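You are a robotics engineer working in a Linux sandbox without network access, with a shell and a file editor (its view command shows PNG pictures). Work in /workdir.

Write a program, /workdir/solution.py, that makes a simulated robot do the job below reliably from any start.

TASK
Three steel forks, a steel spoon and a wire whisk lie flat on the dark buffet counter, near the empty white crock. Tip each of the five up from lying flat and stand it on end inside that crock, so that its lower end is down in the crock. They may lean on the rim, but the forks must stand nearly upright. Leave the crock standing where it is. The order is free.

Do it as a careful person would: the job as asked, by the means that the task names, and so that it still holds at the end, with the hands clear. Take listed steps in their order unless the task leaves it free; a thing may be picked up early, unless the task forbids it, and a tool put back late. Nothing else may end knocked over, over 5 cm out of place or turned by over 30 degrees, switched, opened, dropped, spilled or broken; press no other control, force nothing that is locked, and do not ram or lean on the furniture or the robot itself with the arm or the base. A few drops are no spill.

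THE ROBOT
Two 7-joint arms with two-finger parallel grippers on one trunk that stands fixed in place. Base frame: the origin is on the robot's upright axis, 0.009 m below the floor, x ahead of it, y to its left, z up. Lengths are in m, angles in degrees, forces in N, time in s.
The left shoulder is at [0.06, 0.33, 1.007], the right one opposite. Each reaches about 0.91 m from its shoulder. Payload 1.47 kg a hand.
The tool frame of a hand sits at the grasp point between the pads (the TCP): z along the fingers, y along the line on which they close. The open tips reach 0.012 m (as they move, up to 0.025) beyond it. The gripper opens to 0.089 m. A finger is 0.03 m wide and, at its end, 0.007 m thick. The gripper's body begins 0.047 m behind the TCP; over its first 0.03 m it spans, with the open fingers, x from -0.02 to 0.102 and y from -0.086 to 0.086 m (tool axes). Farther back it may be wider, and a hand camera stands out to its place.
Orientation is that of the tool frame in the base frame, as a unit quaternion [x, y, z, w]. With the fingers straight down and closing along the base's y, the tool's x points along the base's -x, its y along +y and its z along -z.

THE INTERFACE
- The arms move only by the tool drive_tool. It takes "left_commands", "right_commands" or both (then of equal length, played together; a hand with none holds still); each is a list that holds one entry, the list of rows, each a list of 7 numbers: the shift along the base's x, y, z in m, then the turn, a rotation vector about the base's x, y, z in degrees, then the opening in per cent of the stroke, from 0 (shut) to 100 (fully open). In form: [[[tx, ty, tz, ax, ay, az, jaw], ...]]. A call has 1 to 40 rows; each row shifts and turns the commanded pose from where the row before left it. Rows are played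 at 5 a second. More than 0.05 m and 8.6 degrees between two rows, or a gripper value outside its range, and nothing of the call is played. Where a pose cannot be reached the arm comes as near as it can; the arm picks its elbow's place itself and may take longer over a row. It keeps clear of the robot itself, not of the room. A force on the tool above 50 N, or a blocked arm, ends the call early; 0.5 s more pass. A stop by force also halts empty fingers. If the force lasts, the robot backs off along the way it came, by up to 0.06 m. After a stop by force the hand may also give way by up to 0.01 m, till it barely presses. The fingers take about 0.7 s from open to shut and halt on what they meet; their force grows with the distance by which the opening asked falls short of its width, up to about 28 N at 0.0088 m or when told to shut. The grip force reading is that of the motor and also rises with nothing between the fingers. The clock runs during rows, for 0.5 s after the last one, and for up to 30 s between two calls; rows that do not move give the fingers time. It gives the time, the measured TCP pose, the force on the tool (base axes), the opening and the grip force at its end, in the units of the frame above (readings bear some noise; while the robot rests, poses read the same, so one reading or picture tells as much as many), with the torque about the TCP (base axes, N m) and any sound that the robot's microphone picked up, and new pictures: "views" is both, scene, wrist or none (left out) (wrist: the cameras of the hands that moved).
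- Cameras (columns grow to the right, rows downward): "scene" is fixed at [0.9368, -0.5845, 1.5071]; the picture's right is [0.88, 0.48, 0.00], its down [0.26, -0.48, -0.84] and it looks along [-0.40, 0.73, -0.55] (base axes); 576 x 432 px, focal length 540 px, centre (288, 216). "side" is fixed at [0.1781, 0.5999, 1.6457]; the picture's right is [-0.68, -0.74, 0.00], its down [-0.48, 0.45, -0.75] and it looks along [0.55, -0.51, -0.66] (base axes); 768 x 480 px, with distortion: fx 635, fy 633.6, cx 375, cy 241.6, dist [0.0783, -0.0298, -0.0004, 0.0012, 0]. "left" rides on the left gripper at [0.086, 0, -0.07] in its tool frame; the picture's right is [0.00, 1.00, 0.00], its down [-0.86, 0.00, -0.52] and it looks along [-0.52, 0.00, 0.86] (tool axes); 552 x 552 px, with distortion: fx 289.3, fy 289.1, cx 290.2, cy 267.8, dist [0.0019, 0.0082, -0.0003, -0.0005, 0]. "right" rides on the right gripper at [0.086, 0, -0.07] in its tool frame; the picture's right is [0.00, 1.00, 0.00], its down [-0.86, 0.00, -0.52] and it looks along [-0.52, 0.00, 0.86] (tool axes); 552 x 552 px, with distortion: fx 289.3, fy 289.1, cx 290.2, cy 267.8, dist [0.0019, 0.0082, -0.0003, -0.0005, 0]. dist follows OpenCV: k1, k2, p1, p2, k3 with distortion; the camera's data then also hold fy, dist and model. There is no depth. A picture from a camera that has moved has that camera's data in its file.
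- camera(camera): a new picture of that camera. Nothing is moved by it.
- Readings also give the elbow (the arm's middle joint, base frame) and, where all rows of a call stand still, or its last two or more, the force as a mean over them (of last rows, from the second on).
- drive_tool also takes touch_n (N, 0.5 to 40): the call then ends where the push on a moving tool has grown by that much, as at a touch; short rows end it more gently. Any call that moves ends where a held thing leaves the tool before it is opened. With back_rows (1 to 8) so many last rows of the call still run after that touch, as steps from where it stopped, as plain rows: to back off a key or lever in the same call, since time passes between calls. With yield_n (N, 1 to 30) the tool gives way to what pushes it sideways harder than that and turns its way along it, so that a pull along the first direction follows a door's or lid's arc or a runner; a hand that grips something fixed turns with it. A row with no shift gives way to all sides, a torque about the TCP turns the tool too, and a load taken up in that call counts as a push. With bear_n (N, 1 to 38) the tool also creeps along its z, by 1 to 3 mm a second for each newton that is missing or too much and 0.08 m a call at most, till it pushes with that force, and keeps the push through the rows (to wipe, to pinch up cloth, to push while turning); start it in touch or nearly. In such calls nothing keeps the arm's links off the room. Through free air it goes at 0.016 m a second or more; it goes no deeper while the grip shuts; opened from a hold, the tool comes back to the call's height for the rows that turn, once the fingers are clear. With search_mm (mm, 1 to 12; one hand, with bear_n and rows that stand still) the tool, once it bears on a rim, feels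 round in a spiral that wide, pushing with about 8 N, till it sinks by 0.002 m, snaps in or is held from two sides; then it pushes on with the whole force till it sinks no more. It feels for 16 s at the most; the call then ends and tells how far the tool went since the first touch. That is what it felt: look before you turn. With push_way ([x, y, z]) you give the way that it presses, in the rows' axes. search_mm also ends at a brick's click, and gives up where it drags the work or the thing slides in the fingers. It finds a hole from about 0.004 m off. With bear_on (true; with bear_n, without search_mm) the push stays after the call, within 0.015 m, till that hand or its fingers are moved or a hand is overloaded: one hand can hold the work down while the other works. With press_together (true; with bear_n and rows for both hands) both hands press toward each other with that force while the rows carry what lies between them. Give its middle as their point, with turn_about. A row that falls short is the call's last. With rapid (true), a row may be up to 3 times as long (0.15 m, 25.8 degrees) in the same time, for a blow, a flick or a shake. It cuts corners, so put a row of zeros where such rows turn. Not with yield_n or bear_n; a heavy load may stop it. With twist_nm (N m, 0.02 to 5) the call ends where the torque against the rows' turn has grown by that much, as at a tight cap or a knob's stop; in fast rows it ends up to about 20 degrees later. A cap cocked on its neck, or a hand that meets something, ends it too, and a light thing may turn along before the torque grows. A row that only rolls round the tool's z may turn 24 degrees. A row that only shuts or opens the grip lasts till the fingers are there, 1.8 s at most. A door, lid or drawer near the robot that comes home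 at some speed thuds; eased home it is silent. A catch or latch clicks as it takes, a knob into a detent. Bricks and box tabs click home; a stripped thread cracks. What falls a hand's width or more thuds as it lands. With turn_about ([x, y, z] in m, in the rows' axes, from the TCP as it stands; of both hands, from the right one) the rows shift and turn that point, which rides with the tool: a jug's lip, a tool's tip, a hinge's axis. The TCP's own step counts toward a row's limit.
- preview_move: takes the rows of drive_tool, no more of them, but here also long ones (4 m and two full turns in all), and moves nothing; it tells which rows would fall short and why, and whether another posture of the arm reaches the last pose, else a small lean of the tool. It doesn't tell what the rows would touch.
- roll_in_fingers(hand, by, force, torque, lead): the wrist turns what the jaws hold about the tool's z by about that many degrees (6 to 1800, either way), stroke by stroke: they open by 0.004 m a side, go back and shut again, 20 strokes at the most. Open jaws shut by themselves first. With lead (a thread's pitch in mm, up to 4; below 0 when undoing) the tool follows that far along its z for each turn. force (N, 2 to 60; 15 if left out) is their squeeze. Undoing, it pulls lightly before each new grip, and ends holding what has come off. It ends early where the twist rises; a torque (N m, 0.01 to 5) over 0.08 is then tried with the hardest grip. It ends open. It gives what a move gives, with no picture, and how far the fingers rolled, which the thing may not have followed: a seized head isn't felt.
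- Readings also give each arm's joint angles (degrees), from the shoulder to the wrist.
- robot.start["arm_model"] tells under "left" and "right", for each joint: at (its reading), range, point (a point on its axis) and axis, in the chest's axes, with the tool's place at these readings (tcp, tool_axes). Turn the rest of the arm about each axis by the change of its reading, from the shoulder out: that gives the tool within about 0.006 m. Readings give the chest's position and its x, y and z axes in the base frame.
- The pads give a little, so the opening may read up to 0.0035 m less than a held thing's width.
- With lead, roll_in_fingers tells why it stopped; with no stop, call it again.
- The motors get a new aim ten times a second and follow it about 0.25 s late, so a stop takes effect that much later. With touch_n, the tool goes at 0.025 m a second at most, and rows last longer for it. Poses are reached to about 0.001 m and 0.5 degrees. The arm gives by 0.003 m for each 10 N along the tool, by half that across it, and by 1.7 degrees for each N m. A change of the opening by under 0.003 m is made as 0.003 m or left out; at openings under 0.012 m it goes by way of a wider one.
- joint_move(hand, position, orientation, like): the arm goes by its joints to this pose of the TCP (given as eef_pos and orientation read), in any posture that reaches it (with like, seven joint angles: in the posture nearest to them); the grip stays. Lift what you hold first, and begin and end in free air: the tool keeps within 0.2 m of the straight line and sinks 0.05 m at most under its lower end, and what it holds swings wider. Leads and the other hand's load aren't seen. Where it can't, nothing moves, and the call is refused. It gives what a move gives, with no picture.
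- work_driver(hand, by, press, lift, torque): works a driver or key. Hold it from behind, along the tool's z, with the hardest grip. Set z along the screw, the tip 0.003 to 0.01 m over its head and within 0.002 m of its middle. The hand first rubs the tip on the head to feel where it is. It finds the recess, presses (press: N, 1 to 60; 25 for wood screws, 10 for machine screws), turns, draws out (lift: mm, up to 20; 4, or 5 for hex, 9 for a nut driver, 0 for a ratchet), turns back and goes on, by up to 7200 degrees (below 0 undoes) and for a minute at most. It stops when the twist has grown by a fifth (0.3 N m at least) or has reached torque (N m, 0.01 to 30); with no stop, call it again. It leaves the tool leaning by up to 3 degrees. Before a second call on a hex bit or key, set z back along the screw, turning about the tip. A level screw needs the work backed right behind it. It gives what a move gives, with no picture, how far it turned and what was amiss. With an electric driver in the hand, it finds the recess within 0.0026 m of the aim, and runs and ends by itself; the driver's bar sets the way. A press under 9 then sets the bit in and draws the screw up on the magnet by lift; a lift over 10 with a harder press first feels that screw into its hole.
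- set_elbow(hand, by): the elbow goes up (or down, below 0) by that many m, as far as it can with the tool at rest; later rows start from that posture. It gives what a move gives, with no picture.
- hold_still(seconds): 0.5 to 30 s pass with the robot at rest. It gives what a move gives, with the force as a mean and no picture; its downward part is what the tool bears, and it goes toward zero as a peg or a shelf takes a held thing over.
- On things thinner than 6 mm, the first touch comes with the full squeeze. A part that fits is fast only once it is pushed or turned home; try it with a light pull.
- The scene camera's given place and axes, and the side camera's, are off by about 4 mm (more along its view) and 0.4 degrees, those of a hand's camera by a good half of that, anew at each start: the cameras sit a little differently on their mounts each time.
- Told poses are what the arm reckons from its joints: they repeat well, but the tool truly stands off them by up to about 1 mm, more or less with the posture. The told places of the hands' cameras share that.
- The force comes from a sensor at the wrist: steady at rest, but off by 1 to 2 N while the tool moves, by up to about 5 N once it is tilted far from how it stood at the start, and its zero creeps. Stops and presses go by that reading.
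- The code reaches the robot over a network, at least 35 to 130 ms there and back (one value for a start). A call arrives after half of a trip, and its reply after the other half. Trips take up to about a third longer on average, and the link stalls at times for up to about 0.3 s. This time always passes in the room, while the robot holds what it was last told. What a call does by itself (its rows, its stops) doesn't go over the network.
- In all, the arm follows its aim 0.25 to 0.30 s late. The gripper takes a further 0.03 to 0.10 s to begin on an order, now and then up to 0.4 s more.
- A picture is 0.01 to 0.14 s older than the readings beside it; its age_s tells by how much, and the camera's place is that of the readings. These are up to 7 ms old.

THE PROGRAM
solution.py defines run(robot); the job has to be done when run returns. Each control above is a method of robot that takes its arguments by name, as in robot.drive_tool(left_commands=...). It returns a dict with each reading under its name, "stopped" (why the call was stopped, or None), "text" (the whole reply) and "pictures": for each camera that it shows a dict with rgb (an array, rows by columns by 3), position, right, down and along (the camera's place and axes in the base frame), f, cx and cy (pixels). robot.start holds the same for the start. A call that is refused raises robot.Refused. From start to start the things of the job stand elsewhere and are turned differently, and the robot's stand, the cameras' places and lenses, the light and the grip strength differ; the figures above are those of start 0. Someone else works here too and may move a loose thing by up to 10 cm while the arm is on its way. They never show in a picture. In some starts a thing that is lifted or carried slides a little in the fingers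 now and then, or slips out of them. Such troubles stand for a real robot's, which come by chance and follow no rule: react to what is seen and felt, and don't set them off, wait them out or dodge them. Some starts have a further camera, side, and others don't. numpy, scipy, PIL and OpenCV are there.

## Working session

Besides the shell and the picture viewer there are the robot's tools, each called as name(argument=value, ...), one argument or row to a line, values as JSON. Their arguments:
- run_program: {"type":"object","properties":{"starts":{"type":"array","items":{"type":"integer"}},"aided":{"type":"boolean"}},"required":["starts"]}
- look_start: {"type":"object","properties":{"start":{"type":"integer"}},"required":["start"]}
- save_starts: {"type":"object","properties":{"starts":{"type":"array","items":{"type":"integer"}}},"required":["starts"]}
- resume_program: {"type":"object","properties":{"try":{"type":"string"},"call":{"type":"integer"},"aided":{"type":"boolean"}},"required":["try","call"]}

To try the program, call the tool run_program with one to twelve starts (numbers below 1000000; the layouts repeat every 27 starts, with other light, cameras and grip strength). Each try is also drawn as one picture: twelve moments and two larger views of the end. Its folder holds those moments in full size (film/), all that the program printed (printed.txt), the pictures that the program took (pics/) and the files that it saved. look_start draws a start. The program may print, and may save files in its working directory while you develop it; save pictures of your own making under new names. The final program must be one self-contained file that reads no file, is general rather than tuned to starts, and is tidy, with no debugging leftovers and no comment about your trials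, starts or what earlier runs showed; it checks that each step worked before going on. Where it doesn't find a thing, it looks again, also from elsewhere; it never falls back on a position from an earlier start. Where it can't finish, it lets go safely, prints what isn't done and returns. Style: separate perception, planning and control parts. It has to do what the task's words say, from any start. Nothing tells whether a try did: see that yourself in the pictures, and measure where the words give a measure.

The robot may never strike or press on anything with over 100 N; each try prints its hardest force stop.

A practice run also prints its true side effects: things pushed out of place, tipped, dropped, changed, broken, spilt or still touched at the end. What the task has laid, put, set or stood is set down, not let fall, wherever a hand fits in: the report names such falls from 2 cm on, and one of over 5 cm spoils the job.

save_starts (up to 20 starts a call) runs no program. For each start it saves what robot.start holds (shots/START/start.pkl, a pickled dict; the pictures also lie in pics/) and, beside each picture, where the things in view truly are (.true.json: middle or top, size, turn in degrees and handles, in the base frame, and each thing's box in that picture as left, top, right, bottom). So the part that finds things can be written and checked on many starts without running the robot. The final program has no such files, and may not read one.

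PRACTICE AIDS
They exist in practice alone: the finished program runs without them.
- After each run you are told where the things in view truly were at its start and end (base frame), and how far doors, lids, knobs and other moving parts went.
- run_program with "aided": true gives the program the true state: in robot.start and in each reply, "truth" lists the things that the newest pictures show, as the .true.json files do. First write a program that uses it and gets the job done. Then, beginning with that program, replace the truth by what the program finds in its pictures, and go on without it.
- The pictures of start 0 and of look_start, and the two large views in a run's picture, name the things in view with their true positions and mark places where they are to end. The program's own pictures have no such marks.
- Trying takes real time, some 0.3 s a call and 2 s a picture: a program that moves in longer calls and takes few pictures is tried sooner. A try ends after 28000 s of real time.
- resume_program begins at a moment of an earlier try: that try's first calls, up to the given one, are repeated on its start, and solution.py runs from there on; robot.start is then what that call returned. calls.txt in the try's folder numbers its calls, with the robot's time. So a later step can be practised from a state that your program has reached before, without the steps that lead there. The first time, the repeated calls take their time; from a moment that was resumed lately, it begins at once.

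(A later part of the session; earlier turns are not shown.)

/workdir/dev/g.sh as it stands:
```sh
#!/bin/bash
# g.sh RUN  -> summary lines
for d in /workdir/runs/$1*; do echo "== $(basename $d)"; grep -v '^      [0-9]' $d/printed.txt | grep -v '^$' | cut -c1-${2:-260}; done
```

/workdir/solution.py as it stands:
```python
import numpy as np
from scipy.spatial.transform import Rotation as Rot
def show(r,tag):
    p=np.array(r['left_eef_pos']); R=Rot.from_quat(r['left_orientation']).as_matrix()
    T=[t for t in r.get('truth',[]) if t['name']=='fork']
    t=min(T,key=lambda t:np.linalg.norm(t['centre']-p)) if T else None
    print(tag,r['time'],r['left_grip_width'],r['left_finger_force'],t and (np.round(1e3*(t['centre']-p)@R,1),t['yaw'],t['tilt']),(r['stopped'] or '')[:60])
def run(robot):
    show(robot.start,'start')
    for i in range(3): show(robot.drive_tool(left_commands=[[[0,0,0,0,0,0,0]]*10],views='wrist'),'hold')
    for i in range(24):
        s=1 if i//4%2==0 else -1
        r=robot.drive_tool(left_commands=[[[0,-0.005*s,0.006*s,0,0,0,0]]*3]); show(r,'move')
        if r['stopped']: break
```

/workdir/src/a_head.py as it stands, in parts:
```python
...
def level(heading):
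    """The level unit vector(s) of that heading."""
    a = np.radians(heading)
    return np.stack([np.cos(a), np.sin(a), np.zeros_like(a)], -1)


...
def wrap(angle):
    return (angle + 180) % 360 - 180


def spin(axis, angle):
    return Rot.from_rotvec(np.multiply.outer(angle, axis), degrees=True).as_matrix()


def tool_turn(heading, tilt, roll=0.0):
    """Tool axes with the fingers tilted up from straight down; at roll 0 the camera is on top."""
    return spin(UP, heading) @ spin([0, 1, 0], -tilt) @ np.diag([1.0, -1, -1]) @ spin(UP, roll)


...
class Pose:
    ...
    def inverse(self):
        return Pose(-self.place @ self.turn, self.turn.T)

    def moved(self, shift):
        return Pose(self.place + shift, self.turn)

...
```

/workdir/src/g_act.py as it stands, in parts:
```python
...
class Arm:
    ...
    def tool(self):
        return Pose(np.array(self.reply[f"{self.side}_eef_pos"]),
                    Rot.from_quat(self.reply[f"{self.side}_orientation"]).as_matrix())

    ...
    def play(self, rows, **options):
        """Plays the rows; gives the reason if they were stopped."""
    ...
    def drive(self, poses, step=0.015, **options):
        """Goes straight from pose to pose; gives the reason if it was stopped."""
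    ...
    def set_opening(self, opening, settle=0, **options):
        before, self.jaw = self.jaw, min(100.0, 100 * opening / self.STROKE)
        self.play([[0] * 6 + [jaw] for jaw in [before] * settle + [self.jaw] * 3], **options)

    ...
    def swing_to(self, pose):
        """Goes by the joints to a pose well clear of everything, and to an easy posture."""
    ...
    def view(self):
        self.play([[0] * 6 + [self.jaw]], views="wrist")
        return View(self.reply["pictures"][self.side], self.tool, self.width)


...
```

resume_program(
  try="012_start0",
  call=73,
  aided=true,
)

```text
start 0: the program ran to its end; ended at 157 s after 4 calls; force stops 0; side effects: none; picture: runs/013_start0/film.png
truly, at the start (base frame, m): fork middle [0.743, -0.01, 0.866], turned -2.0 degrees; fork middle [0.702, 0.076, 0.866], turned -3.0 degrees; fork middle [0.706, 0.146, 0.866], turned -3.0 degrees; spoon middle [0.725, -0.112, 0.866], turned 20.0 degrees; cutlery crock middle [0.882, 0.067, 0.927], turned -3.0 degrees; whisk middle [0.762, 0.301, 0.886], turned -149.0 degrees
truly, at the end (base frame, m): fork middle [0.743, -0.01, 0.866], turned -2.0 degrees; fork middle [0.702, 0.076, 0.866], turned -3.0 degrees; fork middle [0.88, 0.162, 0.868], turned -161.0 degrees; spoon middle [0.896, 0.035, 0.946], turned 113.0 degrees; cutlery crock middle [0.882, 0.067, 0.927], turned -3.0 degrees; whisk middle [0.914, 0.09, 1.004], turned 13.0 degrees; granola dispenser knob middle [1.024, 0.029, 1.059], turned to -0.0 degrees (shut 0.0, open 360.0); oat rings dispenser knob middle [1.034, 0.219, 1.059], turned to -0.0 degrees (shut 0.0, open 360.0); cereal cabinet drawer middle [0.859, 0.096, 0.719], slid to 0.0 (shut 0.0, open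 0.4); granola dispenser middle [1.065, 0.027, 1.114], turned -93.0 degrees; serving tongs middle [0.639, -0.365, 0.902], turned -89.0 degrees; oat rings dispenser middle [1.075, 0.217, 1.114], turned -93.0 degrees; bread loaf middle [0.743, -0.288, 0.923], turned -90.0 degrees; corn flakes dispenser knob middle [1.044, 0.409, 1.059], turned to -0.0 degrees (shut 0.0, open 360.0); bread loaf middle [0.733, -0.464, 0.923], turned -90.0 degrees; bread board middle [0.688, -0.374, 0.873], turned -89.0 degrees
truly, parts that move: milk jug lid turns from 0 (shut) to 85 (open) degrees: -0 at the start, -0 to -0 on the way, -0 at the end; oat rings dispenser knob turns from 0 (shut) to 360 (open) degrees: -0 at the start, -0 to -0 on the way, -0 at the end; granola dispenser knob turns from 0 (shut) to 360 (open) degrees: -0 at the start, -0 to -0 on the way, -0 at the end; cereal cabinet drawer slides from 0 (shut) to 400 (open) mm: 0 at the start, 0 to 0 on the way, 0 at the end; cereal-side toaster cancel button slides from 0 (shut) to 2 (open) mm: -0 at the start, -0 to -0 on the way, -0 at the end; cereal-side toaster browning dial turns from 0 (shut) to 250 (open) degrees: 100 at the start, 100 to 100 on the way, 100 at the end; cereal-side toaster lever slides from 0 (shut) to 76 (open) mm: -0 at the start, -0 to -0 on the way, -0 at the end; corn flakes dispenser knob turns from 0 (shut) to 360 (open) degrees: -0 at the start, -0 to -0 on the way, -0 at the end
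start 148.3 0.0163 28.0 (array([35.7,  2.6, 67. ]), 49.0, 90) 
hold 150.9 0.0163 28.5 (array([35.7,  2.8, 67.2]), 50.0, 90) 
hold 153.6 0.0163 27.8 (array([35.7,  2.8, 67.2]), 50.0, 90) 
hold 156.2 0.0163 28.3 (array([35.7,  2.8, 67.2]), 50.0, 90) 
move 157.2 0.0 23.0 (array([150.9, -72.1, 131.4]), -3.0, 0) stopped in row 3 (left hand): the held thing left the tool;
```

```bash
cd /workdir && cat > dev/t2.py <<'E'

def _near(r,name,p):
    T=[t for t in r.get('truth',[]) if t['name']==name]
    return min(T,key=lambda t:np.linalg.norm(t['centre']-p)) if T else None
def run(robot):
    a=Arm(robot,'left'); t=_near(robot.start,'fork',np.array([0.6,0.3,0.86]))
    z0=t['foot_top_z'][0]; h=wrap(2*t['yaw'])/2
    a.swing_to(Pose(np.array([*t['centre'][:2],z0+0.15]),tool_turn(h,0)))
    moves=0
    while moves<50:
        a.view(); t=_near(a.reply,'fork',a.tool.place); h=wrap(2*t['yaw'])/2
        p=np.array([*t['centre'][:2],z0+0.024])-0.02*level(t['yaw']); g=Pose(p,tool_turn(h,0))
        a.set_opening(0.03); a.drive([g.moved(0.05*UP),g.moved(0.01*UP)]); a.drive([g.moved(-0.01*UP)],0.001,touch_n=1.5); a.set_opening(0,settle=3,bear_n=2)
        last=None
        for k in range(50):
            s=a.drive([g.moved([0.03*UP,0.06*UP+0.08*level(180),0.06*UP][0 if k==0 else 1+k%2])]); moves+=1
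            t=_near(a.reply,'fork',a.tool.place); now=np.append(1e3*a.tool.inverse()(t['centre']),t['tilt'])
            if last is None or np.abs(now-last).max()>1.6 or s: print(moves,k,a.reply['time'],a.width,now.round(),(s or '')[:60]); last=now
            if s or moves>=50: break
    print('\n'*3000)
E
cat src/*.py dev/t2.py > solution.py
```

```text
(no output)
```

run_program(
  starts=[0,16,9],
  aided=true,
)

```text
start 0: the program ran to its end; ended at 105 s after 56 calls; force stops 0; side effects: crock fork8 is still touched; picture: runs/014_start0/film.png
truly, at the start (base frame, m): fork middle [0.743, -0.01, 0.866], turned -2.0 degrees; fork middle [0.702, 0.076, 0.866], turned -3.0 degrees; fork middle [0.706, 0.146, 0.866], turned -3.0 degrees; spoon middle [0.725, -0.112, 0.866], turned 20.0 degrees; cutlery crock middle [0.882, 0.067, 0.927], turned -3.0 degrees; whisk middle [0.762, 0.301, 0.886], turned -149.0 degrees
truly, at the end (base frame, m): fork middle [0.743, -0.01, 0.866], turned -2.0 degrees; fork middle [0.702, 0.076, 0.866], turned -3.0 degrees; fork middle [0.705, 0.146, 0.923], turned -3.0 degrees; spoon middle [0.725, -0.112, 0.866], turned 20.0 degrees; cutlery crock middle [0.882, 0.067, 0.927], turned -3.0 degrees; whisk middle [0.762, 0.301, 0.886], turned -149.0 degrees; cereal cabinet drawer middle [0.859, 0.096, 0.719], slid to 0.0 (shut 0.0, open 0.4); oat rings dispenser knob middle [1.034, 0.219, 1.059], turned to -0.0 degrees (shut 0.0, open 360.0); granola dispenser knob middle [1.024, 0.029, 1.059], turned to -0.0 degrees (shut 0.0, open 360.0); insulated milk jug middle [0.853, 0.553, 0.965], turned 147.0 degrees; bread loaf middle [0.743, -0.288, 0.923], turned -90.0 degrees
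truly, parts that move: cereal cabinet drawer slides from 0 (shut) to 400 (open) mm: 0 at the start, 0 to 0 on the way, 0 at the end; oat rings dispenser knob turns from 0 (shut) to 360 (open) degrees: -0 at the start, -0 to -0 on the way, -0 at the end; granola dispenser knob turns from 0 (shut) to 360 (open) degrees: -0 at the start, -0 to -0 on the way, -0 at the end; corn flakes dispenser knob turns from 0 (shut) to 360 (open) degrees: -0 at the start, -0 to -0 on the way, -0 at the end; milk jug lid turns from 0 (shut) to 85 (open) degrees: -0 at the start, -0 to -0 on the way, -0 at the end; cereal-side toaster cancel button slides from 0 (shut) to 2 (open) mm: -0 at the start, -0 to -0 on the way, -0 at the end

start 16: the program ran to its end; ended at 105 s after 56 calls; force stops 0; side effects: crock fork7 is still touched; picture: runs/014_start16/film.png
truly, at the start (base frame, m): fork middle [0.631, 0.235, 0.861], turned -168.0 degrees; fork middle [0.606, 0.287, 0.86], turned 6.0 degrees; fork middle [0.598, 0.357, 0.86], turned 6.0 degrees; spoon middle [0.656, 0.12, 0.861], turned -168.0 degrees; cutlery crock middle [0.785, 0.308, 0.922], turned 6.0 degrees; whisk middle [0.655, 0.507, 0.881], turned 39.0 degrees; serving tongs middle [0.617, -0.158, 0.897], turned -80.0 degrees; bread loaf middle [0.706, -0.066, 0.918], turned -81.0 degrees; bread board middle [0.666, -0.159, 0.868], turned -80.0 degrees
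truly, at the end (base frame, m): fork middle [0.631, 0.235, 0.861], turned -168.0 degrees; fork middle [0.606, 0.287, 0.916], turned 6.0 degrees; fork middle [0.598, 0.357, 0.86], turned 6.0 degrees; spoon middle [0.656, 0.12, 0.861], turned -168.0 degrees; cutlery crock middle [0.785, 0.308, 0.922], turned 6.0 degrees; whisk middle [0.655, 0.507, 0.881], turned 39.0 degrees; cereal cabinet drawer middle [0.719, 0.328, 0.714], slid to 0.0386 (shut 0.0, open 0.4); granola dispenser knob middle [0.931, 0.294, 1.054], turned to -0.0 degrees (shut 0.0, open 360.0); bread loaf middle [0.706, -0.066, 0.918], turned -81.0 degrees; cereal-side toaster cancel button middle [0.827, -0.02, 0.892], slid to -0.0 (shut 0.0, open 0.002); serving tongs middle [0.617, -0.158, 0.897], turned -80.0 degrees; cereal-side toaster browning dial middle [0.83, -0.08, 0.892], turned to 100.0 degrees (shut 0.0, open 250.0); bread board middle [0.666, -0.159, 0.868], turned -80.0 degrees; granola dispenser middle [0.972, 0.299, 1.109], turned -84.0 degrees
truly, parts that move: cereal cabinet drawer slides from 0 (shut) to 400 (open) mm: 38.6 at the start, 38.6 to 38.6 on the way, 38.6 at the end; granola dispenser knob turns from 0 (shut) to 360 (open) degrees: -0 at the start, -0 to -0 on the way, -0 at the end; oat rings dispenser knob turns from 0 (shut) to 360 (open) degrees: -0 at the start, -0 to -0 on the way, -0 at the end; cereal-side toaster cancel button slides from 0 (shut) to 2 (open) mm: -0 at the start, -0 to -0 on the way, -0 at the end; cereal-side toaster browning dial turns from 0 (shut) to 250 (open) degrees: 100 at the start, 100 to 100 on the way, 100 at the end

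start 9: the program ran to its end; ended at 106 s after 56 calls; force stops 0; side effects: none; picture: runs/014_start9/film.png
truly, at the start (base frame, m): fork middle [0.623, 0.153, 0.849], turned 18.0 degrees; fork middle [0.618, 0.242, 0.849], turned 6.0 degrees; fork middle [0.611, 0.312, 0.849], turned 6.0 degrees; spoon middle [0.697, 0.038, 0.849], turned 4.0 degrees; cutlery crock middle [0.798, 0.261, 0.91], turned 6.0 degrees; whisk middle [0.651, 0.417, 0.869], turned 6.0 degrees
truly, at the end (base frame, m): fork middle [0.623, 0.153, 0.849], turned 18.0 degrees; fork middle [0.618, 0.242, 0.849], turned 6.0 degrees; fork middle [0.656, 0.286, 0.849], turned 7.0 degrees; spoon middle [0.697, 0.038, 0.849], turned 4.0 degrees; cutlery crock middle [0.798, 0.261, 0.91], turned 6.0 degrees; whisk middle [0.651, 0.417, 0.869], turned 6.0 degrees; cereal cabinet drawer middle [0.77, 0.286, 0.702], slid to 0.0 (shut 0.0, open 0.4); oat rings dispenser knob middle [0.925, 0.434, 1.042], turned to -0.0 degrees (shut 0.0, open 360.0); granola dispenser knob middle [0.944, 0.245, 1.042], turned to -0.0 degrees (shut 0.0, open 360.0); insulated milk jug middle [0.694, 0.737, 0.948], turned 156.0 degrees; bread loaf middle [0.715, -0.112, 0.906], turned -81.0 degrees
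truly, parts that move: cereal cabinet drawer slides from 0 (shut) to 400 (open) mm: 0 at the start, 0 to 0 on the way, 0 at the end; oat rings dispenser knob turns from 0 (shut) to 360 (open) degrees: -0 at the start, -0 to -0 on the way, -0 at the end; granola dispenser knob turns from 0 (shut) to 360 (open) degrees: -0 at the start, -0 to -0 on the way, -0 at the end; corn flakes dispenser knob turns from 0 (shut) to 360 (open) degrees: -0 at the start, -0 to -0 on the way, -0 at the end; milk jug lid turns from 0 (shut) to 85 (open) degrees: -0 at the start, -0 to -0 on the way, -0 at the end; cereal-side toaster cancel button slides from 0 (shut) to 2 (open) mm: -0 at the start, -0 to -0 on the way, -0 at the end
```

```bash
cd /workdir && dev/g.sh 014
```

```text
== 014_start0
1 0 14.9 0.0127 [19. -0. 18.  1.] 
12 11 34.7 0.0127 [19.  0. 19.  3.] 
== 014_start16
1 0 14.8 0.0129 [19.  0. 19.  1.] 
50 49 105.1 0.0129 [20. -0. 21.  3.] 
== 014_start9
1 0 15.0 0.0 [62. 30. 46.  0.] 
2 1 16.3 0.0 [61. 30. 78.  0.] 
3 2 18.1 0.0 [99. 80. 75.  0.] 
4 3 20.0 0.0 [62. 31. 77.  0.] 
5 4 21.9 0.0 [100.  78.  77.   0.] 
6 5 23.7 0.0 [62. 30. 77.  0.] 
7 6 25.6 0.0 [99. 79. 77.  0.] 
8 7 27.5 0.0 [62. 31. 77.  0.] 
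9 8 29.3 0.0 [100.  79.  76.   0.] 
10 9 31.2 0.0 [62. 31. 77.  0.] 
11 10 33.0 0.0 [99. 78. 77.  0.] 
12 11 34.9 0.0 [61. 30. 77.  0.] 
13 12 36.8 0.0 [100.  79.  78.   0.] 
14 13 38.6 0.0 [62. 32. 77.  0.] 
15 14 40.6 0.0 [99. 78. 77.  0.] 
16 15 42.5 0.0 [62. 31. 77.  0.] 
17 16 44.3 0.0 [100.  79.  76.   0.] 
18 17 46.2 0.0 [62. 32. 77.  0.] 
19 18 48.1 0.0 [99. 78. 78.  0.] 
20 19 49.9 0.0 [62. 31. 77.  0.] 
21 20 51.8 0.0 [99. 78. 77.  0.] 
22 21 53.6 0.0 [62. 30. 77.  0.] 
23 22 55.5 0.0 [99. 79. 77.  0.] 
24 23 57.3 0.0 [62. 31. 77.  0.] 
25 24 59.2 0.0 [100.  79.  77.   0.] 
26 25 61.0 0.0 [62. 32. 77.  0.] 
27 26 62.9 0.0 [100.  77.  78.   0.] 
28 27 64.7 0.0 [62. 31. 77.  0.] 
29 28 66.6 0.0 [99. 78. 77.  0.] 
30 29 68.5 0.0 [62. 31. 77.  0.] 
31 30 70.4 0.0 [99. 79. 78.  0.] 
32 31 72.2 0.0 [61. 31. 76.  0.] 
33 32 74.1 0.0 [100.  77.  77.   0.] 
34 33 76.0 0.0 [62. 32. 77.  0.] 
35 34 77.8 0.0 [99. 79. 76.  0.] 
36 35 79.7 0.0 [62. 31. 77.  0.] 
37 36 81.5 0.0 [100.  78.  76.   0.] 
38 37 83.4 0.0 [61. 31. 77.  0.] 
39 38 85.3 0.0 [99. 79. 77.  0.] 
40 39 87.2 0.0 [62. 31. 77.  0.] 
41 40 89.0 0.0 [100.  78.  77.   0.] 
42 41 90.9 0.0 [61. 31. 78.  0.] 
43 42 92.7 0.0 [99. 79. 76.  0.] 
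44 43 94.6 0.0 [63. 31. 77.  0.] 
45 44 96.5 0.0 [99. 79. 77.  0.] 
46 45 98.3 0.0 [62. 31. 77.  0.] 
47 46 100.2 0.0 [100.  79.  76.   0.] 
48 47 102.0 0.0 [62. 31. 77.  0.] 
49 48 103.9 0.0 [99. 79. 77.  0.] 
50 49 105.8 0.0 [61. 31. 78.  0.] 
```

```bash
cd /workdir && cat > dev/t2.py <<'E'

def _near(r,name,p):
    T=[t for t in r.get('truth',[]) if t['name']==name]
    return min(T,key=lambda t:np.linalg.norm(t['centre']-p)) if T else None
def run(robot):
    a=Arm(robot,'left'); t=_near(robot.start,'fork',np.array([0.6,0.4,0.86]))
    z0=t['foot_top_z'][0]; h0=t['yaw']; home=np.array([*t['centre'][:2],z0])
    C=np.array(_near(robot.start,'cutlery crock',home)['centre']); inland=(home-C)@level(h0)+0.25
    a.swing_to(Pose(home+0.15*UP,tool_turn(h0,0)))
    where=[home]
    def get():
        t=_near(a.reply,'fork',where[0]); where[0]=np.array(t['centre']); return t
    def take(st,tilt,deep=0):
        a.view(); t=get(); turn=tool_turn(t['yaw'],tilt)
        f=Pose(np.array([*t['centre'][:2],z0]),spin(UP,t['yaw']))
        g=Pose(f([st,0,-deep])-turn@(FINGER_CORNER if tilt>0 else [0,0,0.024]),turn)
        a.set_opening(0.034); a.drive([g.moved(0.05*UP),g.moved(0.01*UP)])
        if deep: a.drive([g]); a.set_opening(0)
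        else: a.drive([g.moved(-0.01*UP)],0.001,touch_n=1.5); a.set_opening(0,settle=3,bear_n=2)
        return f.inverse()@a.tool
    def put(p):
        rel=take(-0.02,0); g=Pose(p,spin(UP,h0))@rel
        a.drive([a.tool.moved(0.02*UP),g.moved(0.02*UP),g.moved(0.001*UP)]); a.set_opening(0.034); a.drive([g.moved(0.06*UP)]); where[0]=p
    for name,st,tilt,deep in TESTS:
        moves=0; print(name)
        while moves<40:
            p=home+(0.035-inland)*level(h0)*(deep>0)
            if np.linalg.norm((where[0]-p)[:2])>0.012: put(p)
            g=Pose(p,spin(UP,h0))@take(st,tilt,deep); last=None
            for k in range(50):
                s=a.drive([g.moved([0.03*UP,0.04*UP+0.04*level(h0+90)+0.02*level(h0),0.04*UP-0.03*level(h0+90)+0.02*level(h0)][0 if k==0 else 1+k%2])]); moves+=1
                t=get(); now=np.append(1e3*a.tool.inverse()(t['centre']),t['tilt'])
                if last is None or np.abs(now-last).max()>1.8 or s: print('  ',moves,k,a.reply['time'],a.width,now.round(),(s or '')[:20]); last=now
                if s or moves>=40 or a.width<0.002: break
            if a.width>0.002: a.drive([g.moved(0.03*UP)]); a.drive([g],touch_n=1.5); where[0]=p
            a.set_opening(0.034); a.drive([a.tool.moved(0.05*UP)])
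    print('\n'*3000)
TESTS=[('edge',-0.062,0,0),('deep45',-0.062,45,0.015),('corner-.05',-0.05,45,0),('corner',-0.068,45,0)]
E
cat src/*.py dev/t2.py > solution.py
```

```text
(no output)
```

run_program(
  starts=[0,16],
  aided=true,
)

```text
start 0: the program ran to its end; ended at 447 s after 247 calls; force stops 1, the hardest at 50 N; side effects: none; picture: runs/015_start0/film.png
truly, at the start (base frame, m): fork middle [0.743, -0.01, 0.866], turned -2.0 degrees; fork middle [0.702, 0.076, 0.866], turned -3.0 degrees; fork middle [0.706, 0.146, 0.866], turned -3.0 degrees; spoon middle [0.725, -0.112, 0.866], turned 20.0 degrees; cutlery crock middle [0.882, 0.067, 0.927], turned -3.0 degrees; whisk middle [0.762, 0.301, 0.886], turned -149.0 degrees
truly, at the end (base frame, m): fork middle [0.743, -0.01, 0.866], turned -2.0 degrees; fork middle [0.701, 0.075, 0.866], turned -4.0 degrees; fork middle [0.706, 0.145, 0.866], turned -8.0 degrees; spoon middle [0.725, -0.112, 0.866], turned 20.0 degrees; cutlery crock middle [0.882, 0.067, 0.927], turned -3.0 degrees; whisk middle [0.765, 0.304, 0.886], turned -150.0 degrees; cereal cabinet drawer middle [0.859, 0.096, 0.719], slid to 0.0 (shut 0.0, open 0.4); oat rings dispenser knob middle [1.034, 0.219, 1.059], turned to -0.0 degrees (shut 0.0, open 360.0); granola dispenser knob middle [1.024, 0.029, 1.059], turned to -0.0 degrees (shut 0.0, open 360.0)
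truly, parts that move: cereal cabinet drawer slides from 0 (shut) to 400 (open) mm: 0 at the start, 0 to 0 on the way, 0 at the end; oat rings dispenser knob turns from 0 (shut) to 360 (open) degrees: -0 at the start, -0 to -0 on the way, -0 at the end; granola dispenser knob turns from 0 (shut) to 360 (open) degrees: -0 at the start, -0 to -0 on the way, -0 at the end; corn flakes dispenser knob turns from 0 (shut) to 360 (open) degrees: -0 at the start, -0 to -0 on the way, -0 at the end; milk jug lid turns from 0 (shut) to 85 (open) degrees: -0 at the start, -0 to -0 on the way, -0 at the end; cereal-side toaster cancel button slides from 0 (shut) to 2 (open) mm: -0 at the start, -0 to -0 on the way, -0 at the end

start 16: the program ran to its end; ended at 366 s after 213 calls; force stops 0; side effects: none; picture: runs/015_start16/film.png
truly, at the start (base frame, m): fork middle [0.631, 0.235, 0.861], turned -168.0 degrees; fork middle [0.606, 0.287, 0.86], turned 6.0 degrees; fork middle [0.598, 0.357, 0.86], turned 6.0 degrees; spoon middle [0.656, 0.12, 0.861], turned -168.0 degrees; cutlery crock middle [0.785, 0.308, 0.922], turned 6.0 degrees; whisk middle [0.655, 0.507, 0.881], turned 39.0 degrees; serving tongs middle [0.617, -0.158, 0.897], turned -80.0 degrees; bread loaf middle [0.706, -0.066, 0.918], turned -81.0 degrees; bread board middle [0.666, -0.159, 0.868], turned -80.0 degrees
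truly, at the end (base frame, m): fork middle [0.631, 0.235, 0.861], turned -168.0 degrees; fork middle [0.606, 0.287, 0.86], turned 6.0 degrees; fork middle [0.597, 0.353, 0.86], turned 0.0 degrees; spoon middle [0.656, 0.12, 0.861], turned -168.0 degrees; cutlery crock middle [0.785, 0.308, 0.922], turned 6.0 degrees; whisk middle [0.655, 0.507, 0.881], turned 39.0 degrees; cereal cabinet drawer middle [0.719, 0.328, 0.714], slid to 0.0386 (shut 0.0, open 0.4); serving tongs middle [0.617, -0.158, 0.897], turned -80.0 degrees; bread loaf middle [0.706, -0.066, 0.918], turned -81.0 degrees; granola dispenser knob middle [0.931, 0.294, 1.054], turned to -0.0 degrees (shut 0.0, open 360.0); bread board middle [0.666, -0.159, 0.868], turned -80.0 degrees
truly, parts that move: cereal cabinet drawer slides from 0 (shut) to 400 (open) mm: 38.6 at the start, 38.6 to 38.6 on the way, 38.6 at the end; oat rings dispenser knob turns from 0 (shut) to 360 (open) degrees: -0 at the start, -0 to -0 on the way, -0 at the end; granola dispenser knob turns from 0 (shut) to 360 (open) degrees: -0 at the start, -0 to -0 on the way, -0 at the end; corn flakes dispenser knob turns from 0 (shut) to 360 (open) degrees: -0 at the start, -0 to -0 on the way, -0 at the end; milk jug lid turns from 0 (shut) to 85 (open) degrees: -0 at the start, -0 to -0 on the way, -0 at the end; cereal-side toaster cancel button slides from 0 (shut) to 2 (open) mm: -0 at the start, -0 to -0 on the way, -0 at the end
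```

```bash
cd /workdir && dev/g.sh 015 | head -90
```

```text
== 015_start0
edge
   1 0 14.9 0.004 [63.  4. 15. 89.] 
   3 2 17.8 0.004 [ 40. 113.  59.   0.] 
   4 3 19.4 0.004 [39. 41. 59.  0.] 
   5 4 21.1 0.004 [ 40. 111.  60.   0.] 
   6 5 22.7 0.004 [39. 42. 60.  0.] 
   7 6 24.3 0.004 [ 41. 111.  60.   0.] 
   8 7 25.9 0.004 [39. 42. 59.  0.] 
   9 8 27.6 0.004 [ 41. 111.  60.   0.] 
   10 9 29.2 0.004 [39. 42. 60.  0.] 
   11 10 30.8 0.004 [ 40. 111.  61.   0.] 
   12 11 32.4 0.004 [39. 41. 59.  0.] 
   13 12 34.0 0.004 [ 40. 111.  60.   0.] 
   14 13 35.7 0.004 [40. 41. 60.  0.] 
   15 14 37.3 0.004 [ 39. 111.  60.   0.] 
   16 15 39.0 0.004 [40. 42. 60.  0.] 
   17 16 40.6 0.004 [ 40. 111.  60.   0.] 
   18 17 42.3 0.004 [40. 42. 59.  0.] 
   19 18 43.9 0.004 [ 40. 110.  61.   0.] 
   20 19 45.6 0.004 [40. 42. 59.  0.] 
   21 20 47.3 0.004 [ 40. 111.  60.   0.] 
   22 21 48.9 0.004 [40. 42. 59.  0.] 
   23 22 50.6 0.004 [ 40. 112.  60.   0.] 
   24 23 52.2 0.004 [40. 40. 60.  0.] 
   25 24 53.8 0.004 [ 40. 113.  59.   0.] 
   26 25 55.5 0.004 [40. 41. 60.  0.] 
   27 26 57.1 0.004 [ 40. 112.  60.   0.] 
   28 27 58.7 0.004 [40. 41. 60.  0.] 
   29 28 60.3 0.004 [ 40. 113.  60.   0.] 
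   30 29 62.0 0.0036 [40. 41. 60.  0.] 
   31 30 63.6 0.0036 [ 40. 112.  60.   0.] 
   32 31 65.2 0.0036 [40. 40. 60.  0.] 
   33 32 66.8 0.0036 [ 40. 112.  61.   0.] 
   34 33 68.5 0.0036 [39. 41. 60.  0.] 
   35 34 70.3 0.0036 [ 40. 112.  60.   0.] 
   36 35 72.0 0.0036 [39. 41. 60.  0.] 
   37 36 73.6 0.0036 [ 41. 111.  60.   0.] 
   38 37 75.2 0.0036 [39. 42. 60.  0.] 
   39 38 76.9 0.0036 [ 40. 111.  60.   0.] 
   40 39 78.5 0.0036 [40. 42. 60.  0.] 
deep45
   1 0 110.8 0.0036 [34. -5. 57. 90.] 
   3 2 114.2 0.0036 [ 12. 105. 100.   0.] 
   4 3 115.8 0.0036 [ 12.  35. 100.   0.] 
   5 4 117.4 0.0036 [ 12. 104. 101.   0.] 
   6 5 119.1 0.0036 [13. 36. 99.  0.] 
   7 6 120.7 0.0036 [ 12. 104. 100.   0.] 
   8 7 122.3 0.0036 [12. 36. 99.  0.] 
   9 8 123.9 0.0036 [ 13. 105. 100.   0.] 
   10 9 125.5 0.0036 [ 11.  34. 100.   0.] 
   11 10 127.2 0.0036 [ 13. 105. 100.   0.] 
   12 11 128.8 0.0036 [13. 36. 99.  0.] 
   13 12 130.4 0.0036 [ 13. 103. 102.   0.] 
   14 13 132.0 0.0036 [12. 36. 98.  0.] 
   15 14 133.7 0.0036 [ 13. 104. 100.   0.] 
   16 15 135.3 0.0036 [12. 37. 99.  0.] 
   17 16 136.9 0.0036 [ 13. 104. 100.   0.] 
   18 17 138.6 0.0036 [11. 35. 99.  0.] 
   19 18 140.2 0.0036 [ 13. 104. 100.   0.] 
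   20 19 141.8 0.0036 [13. 36. 99.  0.] 
   21 20 143.4 0.0036 [ 13. 104. 100.   0.] 
   22 21 145.1 0.0036 [12. 34. 99.  0.] 
   23 22 146.7 0.0036 [ 12. 105. 101.   0.] 
   24 23 148.3 0.0036 [11. 35. 99.  0.] 
   25 24 149.9 0.0036 [ 13. 104. 100.   0.] 
   26 25 151.6 0.0036 [ 12.  36. 100.   0.] 
   27 26 153.2 0.0036 [ 13. 104. 100.   0.] 
   28 27 154.8 0.0036 [12. 35. 99.  0.] 
   29 28 156.4 0.0036 [ 13. 105. 100.   0.] 
   30 29 158.1 0.0036 [13. 35. 98.  0.] 
   31 30 159.7 0.0036 [ 13. 104. 100.   0.] 
   32 31 161.3 0.0036 [ 11.  35. 100.   0.] 
   33 32 162.9 0.0036 [ 13. 104. 100.   0.] 
   34 33 164.6 0.0036 [12. 36. 99.  0.] 
   35 34 166.2 0.0036 [ 12. 104. 101.   0.] 
   36 35 167.8 0.0036 [13. 36. 99.  0.] 
   37 36 169.4 0.0036 [ 12. 103. 102.   0.] 
   38 37 171.1 0.0036 [12. 37. 98.  0.] 
   39 38 172.7 0.0036 [ 12. 105. 101.   0.] 
   40 39 174.3 0.0036 [12. 35. 99.  0.] 
corner-.05
   1 0 211.8 0.0148 [31. -0. 49.  5.] 
   3 2 214.7 0.0148 [-10. 110.  60.   0.] 
   4 3 216.3 0.0148 [-11.  40.  59.   0.] 
   5 4 217.9 0.0148 [-11. 109.  61.   0.] 
   6 5 219.7 0.0148 [-10.  41.  59.   0.] 
   7 6 221.3 0.0148 [-11. 109.  60.   0.] 
   8 7 223.0 0.0148 [-10.  41.  59.   0.] 
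   9 8 224.6 0.0148 [-10. 109.  60.   0.] 
```

```bash
cd /workdir && dev/g.sh 015 | awk '{ if ($0 !~ /^   / || $2==0 || $0 ~ /stopped/ || ($4-w)^2>0.0003^2) print; w=$4}'
```

```text
== 015_start0
edge
   1 0 14.9 0.004 [63.  4. 15. 89.] 
   30 29 62.0 0.0036 [40. 41. 60.  0.] 
deep45
   1 0 110.8 0.0036 [34. -5. 57. 90.] 
corner-.05
   1 0 211.8 0.0148 [31. -0. 49.  5.] 
   12 11 229.6 0.0144 [-10.  40.  60.   0.] 
corner
   1 0 291.8 0.0163 [37. -1. 67.  0.] 
   3 2 294.2 0.0 [ 18.  50. 106. 174.] stopped in row 4 (le
   4 0 342.5 0.0 [ 13.  17.  84. 127.] stopped in row 4 (le
   5 0 383.5 0.004 [41.  3. 62. 90.] 
== 015_start16
edge
   1 0 15.1 0.0039 [61.  4. 22. 92.] 
   35 34 70.8 0.0032 [ 40. 112.  66.   0.] 
   39 38 77.4 0.0028 [ 40. 112.  66.   0.] 
deep45
   1 0 108.9 0.0037 [47.  3. 49. 89.] 
corner-.05
   1 0 206.7 0.0037 [26.  4. 53. 89.] 
corner
   1 0 293.1 0.0039 [39.  4. 65. 90.] 
```

```bash
cd /workdir && cat > dev/h.py <<'E'

class H:
    """harness on truth"""
    def __init__(s,robot,name,near):
        s.a=a=Arm(robot,'left'); s.name=name
        T=[t for t in robot.start['truth'] if t['name']==name]; s.i=int(np.argmin([np.linalg.norm(t['centre']-np.array(near)) for t in T])); t=T[s.i]
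        s.z0=t['foot_top_z'][0]; s.h0=t['yaw']; s.home=np.array([*t['centre'][:2],s.z0])
        s.C=np.array([t for t in robot.start['truth'] if t['name']=='cutlery crock'][0]['centre']); s.C[2]=s.z0
        a.swing_to(Pose(s.home+0.15*UP,tool_turn(wrap(2*s.h0)/2,20)))
        a.drive([a.tool.moved(-0.07*UP)])
    def get(s): return [t for t in s.a.reply['truth'] if t['name']==s.name][s.i]
    def frame(s):
        t=s.get(); return Pose(np.array([*t['centre'][:2],s.z0]),spin(UP,t['yaw']))
    def down(s,st,tilt,cant=0,off=0,opening=0.034,skew=0,flip=False):
        a=s.a; f=s.frame(); turn=f.turn@spin([1,0,0],cant)@tool_turn(skew+180*flip,tilt)
        g=Pose(f([st,off,0])-turn@(FINGER_CORNER if tilt>0 else [0,0,0.024]),turn).moved((opening/2+0.007)*abs(np.sin(np.radians(cant)))*UP)
        a.set_opening(opening); a.drive([g.moved(0.04*UP),g.moved(0.008*UP)]); a.drive([g.moved(-0.01*UP)],0.001,touch_n=1.5); return f
    def put(s,p,h):
        flip=abs(wrap(s.get()['yaw']))>110
        f=s.down(-0.0,0,flip=flip); a=s.a; a.set_opening(0,settle=3,bear_n=2); g=Pose(p,spin(UP,h))@f.inverse()@a.tool
        a.drive([a.tool.moved(0.015*UP),g.moved(0.015*UP),g.moved(0.001*UP)]); a.set_opening(0.03); a.drive([g.moved(0.04*UP)])
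    def tidy(s):
        t=s.get()
        if np.linalg.norm((t['centre']-s.home)[:2])>0.02 or abs(wrap(t['yaw']-s.h0))>12: s.put(s.home,s.h0)
    def state(s):
        t=s.get(); return f"w{s.a.width*1e3:.1f} {(1e3*s.a.tool.inverse()(t['centre'])).round().astype(int)} t{t['tilt']}"
E
cat > dev/t3.py <<'E'
def run(robot):
    h=H(robot,'fork',[0.6,0.4,0.86]); a=h.a
    h.home=h.home+0.03*level(h.h0)+0.01*level(h.h0+90)
    for cant,off,mode in [(0,0,'f'),(0,0.003,'f'),(0,-0.003,'f'),(0,0,'s'),(10,0,'f'),(-10,0,'f'),(10,0,'s'),(20,0,'f'),(-20,0,'f'),(20,0,'s'),(30,0,'f'),(30,0,'s')]:
        h.tidy(); t0=h.get()['tilt']
        h.down(-0.066,45,cant,off)
        if mode=='f': a.set_opening(0,settle=3,bear_n=2)
        else: a.play([[0]*6+[j] for j in [a.jaw]*3+list(np.linspace(a.jaw,0,12))+[0,0]],bear_n=2); a.jaw=0
        s1=h.state(); g=a.tool
        a.drive([g.moved(0.004*UP)],0.002); s2=h.state(); a.drive([g.moved(0.03*UP)]); s3=h.state()
        a.drive([g.moved(0.001*UP)]); a.set_opening(0.034); a.drive([g.moved(0.04*UP)])
        print(cant,off,mode,'t0',t0,'|',s1,'|',s2,'|',s3)
    print('\n'*3000)
E
cat src/*.py dev/h.py dev/t3.py > solution.py
```

```text
(no output)
```

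run_program(
  starts=[0,3],
  aided=true,
)

```text
start 0: the program ran to its end; ended at 198 s after 117 calls; force stops 0; side effects: none; picture: runs/016_start0/film.png
truly, at the start (base frame, m): fork middle [0.743, -0.01, 0.866], turned -2.0 degrees; fork middle [0.702, 0.076, 0.866], turned -3.0 degrees; fork middle [0.706, 0.146, 0.866], turned -3.0 degrees; spoon middle [0.725, -0.112, 0.866], turned 20.0 degrees; cutlery crock middle [0.882, 0.067, 0.927], turned -3.0 degrees; whisk middle [0.762, 0.301, 0.886], turned -149.0 degrees
truly, at the end (base frame, m): fork middle [0.743, -0.01, 0.866], turned -2.0 degrees; fork middle [0.702, 0.076, 0.866], turned -3.0 degrees; fork middle [0.742, 0.161, 0.866], turned -11.0 degrees; spoon middle [0.725, -0.112, 0.866], turned 20.0 degrees; cutlery crock middle [0.882, 0.067, 0.927], turned -3.0 degrees; whisk middle [0.765, 0.304, 0.886], turned -150.0 degrees; cereal cabinet drawer middle [0.859, 0.096, 0.719], slid to 0.0 (shut 0.0, open 0.4); oat rings dispenser knob middle [1.034, 0.219, 1.059], turned to -0.0 degrees (shut 0.0, open 360.0); granola dispenser knob middle [1.024, 0.029, 1.059], turned to -0.0 degrees (shut 0.0, open 360.0); insulated milk jug middle [0.853, 0.553, 0.965], turned 147.0 degrees
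truly, parts that move: cereal cabinet drawer slides from 0 (shut) to 400 (open) mm: 0 at the start, 0 to 0 on the way, 0 at the end; oat rings dispenser knob turns from 0 (shut) to 360 (open) degrees: -0 at the start, -0 to -0 on the way, -0 at the end; granola dispenser knob turns from 0 (shut) to 360 (open) degrees: -0 at the start, -0 to -0 on the way, -0 at the end; corn flakes dispenser knob turns from 0 (shut) to 360 (open) degrees: -0 at the start, -0 to -0 on the way, -0 at the end; milk jug lid turns from 0 (shut) to 85 (open) degrees: -0 at the start, -0 to -0 on the way, -0 at the end; cereal-side toaster cancel button slides from 0 (shut) to 2 (open) mm: -0 at the start, -0 to -0 on the way, -0 at the end

start 3: the program ran to its end; ended at 197 s after 117 calls; force stops 0; side effects: none; picture: runs/016_start3/film.png
truly, at the start (base frame, m): fork middle [0.606, 0.072, 0.854], turned -1.0 degrees; fork middle [0.619, 0.174, 0.854], turned -2.0 degrees; fork middle [0.669, 0.272, 0.854], turned 11.0 degrees; spoon middle [0.672, -0.001, 0.855], turned 4.0 degrees; cutlery crock middle [0.78, 0.127, 0.915], turned 7.0 degrees; whisk middle [0.674, 0.343, 0.874], turned -2.0 degrees
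truly, at the end (base frame, m): fork middle [0.606, 0.072, 0.854], turned -1.0 degrees; fork middle [0.619, 0.174, 0.854], turned -2.0 degrees; fork middle [0.704, 0.308, 0.855], turned -4.0 degrees; spoon middle [0.672, -0.001, 0.855], turned 4.0 degrees; cutlery crock middle [0.78, 0.127, 0.915], turned 7.0 degrees; whisk middle [0.674, 0.343, 0.874], turned -1.0 degrees; cereal cabinet drawer middle [0.776, 0.198, 0.708], slid to 0.0 (shut 0.0, open 0.4); oat rings dispenser knob middle [0.948, 0.325, 1.048], turned to -0.0 degrees (shut 0.0, open 360.0); granola dispenser knob middle [0.943, 0.135, 1.048], turned to -0.0 degrees (shut 0.0, open 360.0); insulated milk jug middle [0.758, 0.655, 0.953], turned 148.0 degrees; corn flakes dispenser knob middle [0.953, 0.515, 1.048], turned to -0.0 degrees (shut 0.0, open 360.0); milk jug lid middle [0.783, 0.639, 1.069], turned to -0.0 degrees (shut 0.0, open 85.0); oat rings dispenser middle [0.989, 0.324, 1.103], turned -92.0 degrees; granola dispenser middle [0.984, 0.134, 1.103], turned -92.0 degrees
truly, parts that move: oat rings dispenser knob turns from 0 (shut) to 360 (open) degrees: -0 at the start, -0 to -0 on the way, -0 at the end; granola dispenser knob turns from 0 (shut) to 360 (open) degrees: -0 at the start, -0 to -0 on the way, -0 at the end; cereal cabinet drawer slides from 0 (shut) to 400 (open) mm: 0 at the start, 0 to 0 on the way, 0 at the end; corn flakes dispenser knob turns from 0 (shut) to 360 (open) degrees: -0 at the start, -0 to -0 on the way, -0 at the end; milk jug lid turns from 0 (shut) to 85 (open) degrees: -0 at the start, -0 to -0 on the way, -0 at the end
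```

```bash
cd /workdir && dev/g.sh 016 | head -60
```

```text
== 016_start0
0 0 f t0 0 | w16.0 [35  1 65] t0 | w16.0 [36  1 65] t0 | w16.0 [35  0 66] t0
0 0.003 f t0 0 | w16.0 [36  3 65] t0 | w16.0 [36  3 65] t0 | w16.0 [36  2 65] t0
0 -0.003 f t0 0 | w16.0 [35 -3 65] t0 | w16.0 [35 -3 65] t0 | w16.0 [36 -3 65] t0
0 0 s t0 0 | w16.0 [36  1 65] t0 | w16.0 [36  1 66] t0 | w16.0 [36  1 66] t0
10 0 f t0 0 | w0.0 [32 -2 69] t0 | w0.0 [32 -1 70] t0 | w0.0 [12  3 90] t0
-10 0 f t0 0 | w0.0 [34  2 69] t0 | w0.0 [33  2 71] t0 | w0.0 [13 -2 91] t0
10 0 s t0 0 | w0.0 [33 -3 69] t0 | w0.0 [32 -3 70] t0 | w0.0 [12  2 90] t0
20 0 f t0 0 | w0.0 [30 -2 68] t0 | w0.0 [28 -1 70] t0 | w0.0 [11  8 88] t0
-20 0 f t0 0 | w0.0 [25 -3 74] t0 | w0.0 [23 -5 77] t0 | w0.0 [  5 -15  95] t0
20 0 s t0 0 | w0.0 [31 -2 68] t0 | w0.0 [30 -2 69] t0 | w0.0 [10  8 89] t0
30 0 f t0 0 | w0.0 [29  2 71] t0 | w0.0 [26  4 73] t0 | w0.0 [11 16 89] t0
30 0 s t0 0 | w0.0 [30  1 68] t0 | w0.0 [27  3 70] t0 | w0.0 [12 16 86] t0
== 016_start3
0 0 f t0 0 | w15.8 [35 -1 65] t0 | w15.8 [34  0 66] t0 | w15.8 [35  0 65] t0
0 0.003 f t0 0 | w15.8 [34  0 65] t0 | w15.8 [34  0 65] t0 | w15.8 [34  0 65] t0
0 -0.003 f t0 0 | w15.8 [35 -1 65] t0 | w15.8 [34 -1 65] t0 | w15.8 [34 -1 65] t0
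0 0 s t0 0 | w15.8 [34  0 66] t0 | w15.8 [35  0 65] t0 | w15.8 [34  0 65] t0
10 0 f t0 0 | w0.0 [31 -2 69] t0 | w0.0 [32 -2 69] t0 | w0.0 [11  3 89] t0
-10 0 f t0 0 | w0.0 [33  2 70] t0 | w0.0 [33  2 71] t0 | w0.0 [13 -3 90] t0
10 0 s t0 0 | w10.1 [32 -2 68] t0 | w0.0 [28 -2 70] t0 | w0.0 [11  3 89] t0
20 0 f t0 0 | w0.0 [31 -5 67] t0 | w0.0 [28 -4 70] t0 | w0.0 [11  5 87] t0
-20 0 f t0 0 | w0.0 [30  0 69] t0 | w0.0 [29  0 70] t0 | w0.0 [ 10 -11  89] t0
20 0 s t0 0 | w0.0 [29 -4 68] t0 | w0.0 [29 -3 68] t0 | w0.0 [10  6 87] t0
30 0 f t0 0 | w0.0 [27  2 69] t0 | w0.0 [25  3 71] t0 | w0.0 [ 9 17 87] t0
30 0 s t0 0 | w0.0 [27 -3 64] t0 | w0.0 [26 -2 64] t0 | w0.0 [ 8 12 84] t0
```

```bash
cd /workdir && head -9 runs/015_start0/calls.txt; cat > dev/t3.py <<'E'
def run(robot):
    h=H(robot,'fork',[0.6,0.4,0.86]); a=h.a
    for st,tilt,mode in [(-0.062,0,'f'),(-0.062,0,'s'),(-0.062,0,'f'),(-0.068,45,'f'),(-0.068,45,'s'),(-0.068,45,'f'),(-0.05,45,'f'),(-0.05,45,'s')]:
        h.tidy(); t0=h.get()['tilt']
        h.down(st,tilt); a.set_opening(0,settle=3,bear_n=2)
        s1=h.state(); g=a.tool
        if mode=='s': a.drive([g.moved(0.004*UP)],0.002)
        s2=h.state(); a.drive([g.moved(0.03*UP)]); s3=h.state()
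        a.drive([g.moved(0.001*UP)],touch_n=2); a.set_opening(0.034); a.drive([g.moved(0.04*UP)])
        print(st,tilt,mode,'t0',t0,'|',s1,'|',s2,'|',s3)
    print('\n'*3000)
E
cat src/*.py dev/h.py dev/t3.py > solution.py
```

```text
1 4.0 s joint_move
2 4.8 s drive_tool
3 6.5 s drive_tool
4 9.2 s drive_tool
5 12.2 s drive_tool
6 13.6 s drive_tool
7 14.9 s drive_tool
8 16.2 s drive_tool
9 17.8 s drive_tool
```

run_program(
  starts=[0,3],
  aided=true,
)

```text
start 0: the program ran to its end; ended at 152 s after 83 calls; force stops 0; side effects: none; picture: runs/017_start0/film.png
truly, at the start (base frame, m): fork middle [0.743, -0.01, 0.866], turned -2.0 degrees; fork middle [0.702, 0.076, 0.866], turned -3.0 degrees; fork middle [0.706, 0.146, 0.866], turned -3.0 degrees; spoon middle [0.725, -0.112, 0.866], turned 20.0 degrees; cutlery crock middle [0.882, 0.067, 0.927], turned -3.0 degrees; whisk middle [0.762, 0.301, 0.886], turned -149.0 degrees
truly, at the end (base frame, m): fork middle [0.743, -0.01, 0.866], turned -2.0 degrees; fork middle [0.702, 0.076, 0.866], turned -3.0 degrees; fork middle [0.705, 0.145, 0.866], turned -19.0 degrees; spoon middle [0.725, -0.112, 0.866], turned 20.0 degrees; cutlery crock middle [0.882, 0.067, 0.927], turned -3.0 degrees; whisk middle [0.762, 0.301, 0.886], turned -149.0 degrees; cereal cabinet drawer middle [0.859, 0.096, 0.719], slid to 0.0 (shut 0.0, open 0.4); oat rings dispenser knob middle [1.034, 0.219, 1.059], turned to -0.0 degrees (shut 0.0, open 360.0); granola dispenser knob middle [1.024, 0.029, 1.059], turned to -0.0 degrees (shut 0.0, open 360.0); insulated milk jug middle [0.853, 0.553, 0.965], turned 147.0 degrees
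truly, parts that move: cereal cabinet drawer slides from 0 (shut) to 400 (open) mm: 0 at the start, 0 to 0 on the way, 0 at the end; oat rings dispenser knob turns from 0 (shut) to 360 (open) degrees: -0 at the start, -0 to -0 on the way, -0 at the end; granola dispenser knob turns from 0 (shut) to 360 (open) degrees: -0 at the start, -0 to -0 on the way, -0 at the end; corn flakes dispenser knob turns from 0 (shut) to 360 (open) degrees: -0 at the start, -0 to -0 on the way, -0 at the end; milk jug lid turns from 0 (shut) to 85 (open) degrees: -0 at the start, -0 to -0 on the way, -0 at the end; cereal-side toaster cancel button slides from 0 (shut) to 2 (open) mm: -0 at the start, -0 to -0 on the way, -0 at the end

start 3: the program ran to its end; ended at 128 s after 76 calls; force stops 0; side effects: none; picture: runs/017_start3/film.png
truly, at the start (base frame, m): fork middle [0.606, 0.072, 0.854], turned -1.0 degrees; fork middle [0.619, 0.174, 0.854], turned -2.0 degrees; fork middle [0.669, 0.272, 0.854], turned 11.0 degrees; spoon middle [0.672, -0.001, 0.855], turned 4.0 degrees; cutlery crock middle [0.78, 0.127, 0.915], turned 7.0 degrees; whisk middle [0.674, 0.343, 0.874], turned -2.0 degrees
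truly, at the end (base frame, m): fork middle [0.606, 0.072, 0.854], turned -1.0 degrees; fork middle [0.619, 0.174, 0.854], turned -2.0 degrees; fork middle [0.67, 0.269, 0.855], turned 12.0 degrees; spoon middle [0.672, -0.001, 0.855], turned 4.0 degrees; cutlery crock middle [0.78, 0.127, 0.915], turned 7.0 degrees; whisk middle [0.674, 0.343, 0.874], turned -2.0 degrees; cereal cabinet drawer middle [0.776, 0.198, 0.708], slid to 0.0 (shut 0.0, open 0.4); oat rings dispenser knob middle [0.948, 0.325, 1.048], turned to -0.0 degrees (shut 0.0, open 360.0); granola dispenser knob middle [0.943, 0.135, 1.048], turned to -0.0 degrees (shut 0.0, open 360.0); insulated milk jug middle [0.758, 0.655, 0.953], turned 148.0 degrees; milk jug lid middle [0.783, 0.639, 1.069], turned to -0.0 degrees (shut 0.0, open 85.0); corn flakes dispenser knob middle [0.953, 0.515, 1.048], turned to -0.0 degrees (shut 0.0, open 360.0); oat rings dispenser middle [0.989, 0.324, 1.103], turned -92.0 degrees
truly, parts that move: oat rings dispenser knob turns from 0 (shut) to 360 (open) degrees: -0 at the start, -0 to -0 on the way, -0 at the end; granola dispenser knob turns from 0 (shut) to 360 (open) degrees: -0 at the start, -0 to -0 on the way, -0 at the end; cereal cabinet drawer slides from 0 (shut) to 400 (open) mm: 0 at the start, 0 to 0 on the way, 0 at the end; corn flakes dispenser knob turns from 0 (shut) to 360 (open) degrees: -0 at the start, -0 to -0 on the way, -0 at the end; milk jug lid turns from 0 (shut) to 85 (open) degrees: -0 at the start, -0 to -0 on the way, -0 at the end
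```

```bash
cd /workdir && dev/g.sh 017 | head -60
```

```text
== 017_start0
-0.062 0 f t0 0 | w0.0 [63 -2 24] t1 | w0.0 [63 -2 24] t1 | w0.0 [62 -3 54] t0
-0.062 0 s t0 0 | w3.6 [61  4 23] t89 | w3.6 [62  4 24] t93 | w3.6 [61  3 23] t93
-0.062 0 f t0 127 | w4.0 [62  4 14] t88 | w4.0 [62  4 14] t88 | w4.0 [61  4 14] t89
-0.068 45 f t0 127 | w4.0 [40  3 64] t90 | w4.0 [40  3 64] t90 | w4.0 [40  3 65] t90
-0.068 45 s t0 127 | w4.0 [40  3 64] t90 | w4.0 [40  3 64] t90 | w4.0 [40  3 65] t90
-0.068 45 f t0 127 | w4.0 [40  3 63] t90 | w4.0 [40  3 63] t90 | w4.0 [40  3 63] t90
-0.05 45 f t0 127 | w3.6 [28  3 51] t89 | w3.6 [28  3 51] t89 | w3.6 [27  3 51] t90
-0.05 45 s t0 127 | w3.6 [27  3 50] t89 | w3.6 [27  3 50] t90 | w3.6 [28  3 50] t90
== 017_start3
-0.062 0 f t0 0 | w16.6 [63 -1 18] t0 | w16.6 [63 -1 18] t0 | w0.0 [61 -1 44] t0
-0.062 0 s t0 0 | w0.0 [64 -1 25] t0 | w0.0 [63 -1 28] t0 | w0.0 [63 -1 55] t0
-0.062 0 f t0 0 | w16.6 [61  0 18] t0 | w16.6 [61  0 18] t0 | w0.0 [64 -1 42] t0
-0.068 45 f t0 0 | w15.8 [36  0 66] t0 | w15.8 [36  0 66] t0 | w15.8 [36  0 66] t0
-0.068 45 s t0 0 | w15.8 [35  0 67] t0 | w15.8 [36  0 66] t0 | w15.8 [36  0 66] t0
-0.068 45 f t0 0 | w15.8 [37 -1 66] t0 | w15.8 [37 -1 66] t0 | w15.8 [36 -2 67] t0
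-0.05 45 f t0 0 | w14.4 [23  0 55] t0 | w14.4 [23  0 55] t0 | w14.4 [23  0 54] t0
-0.05 45 s t0 0 | w14.4 [23  0 54] t0 | w14.4 [23  1 54] t0 | w14.4 [22  0 54] t0
```

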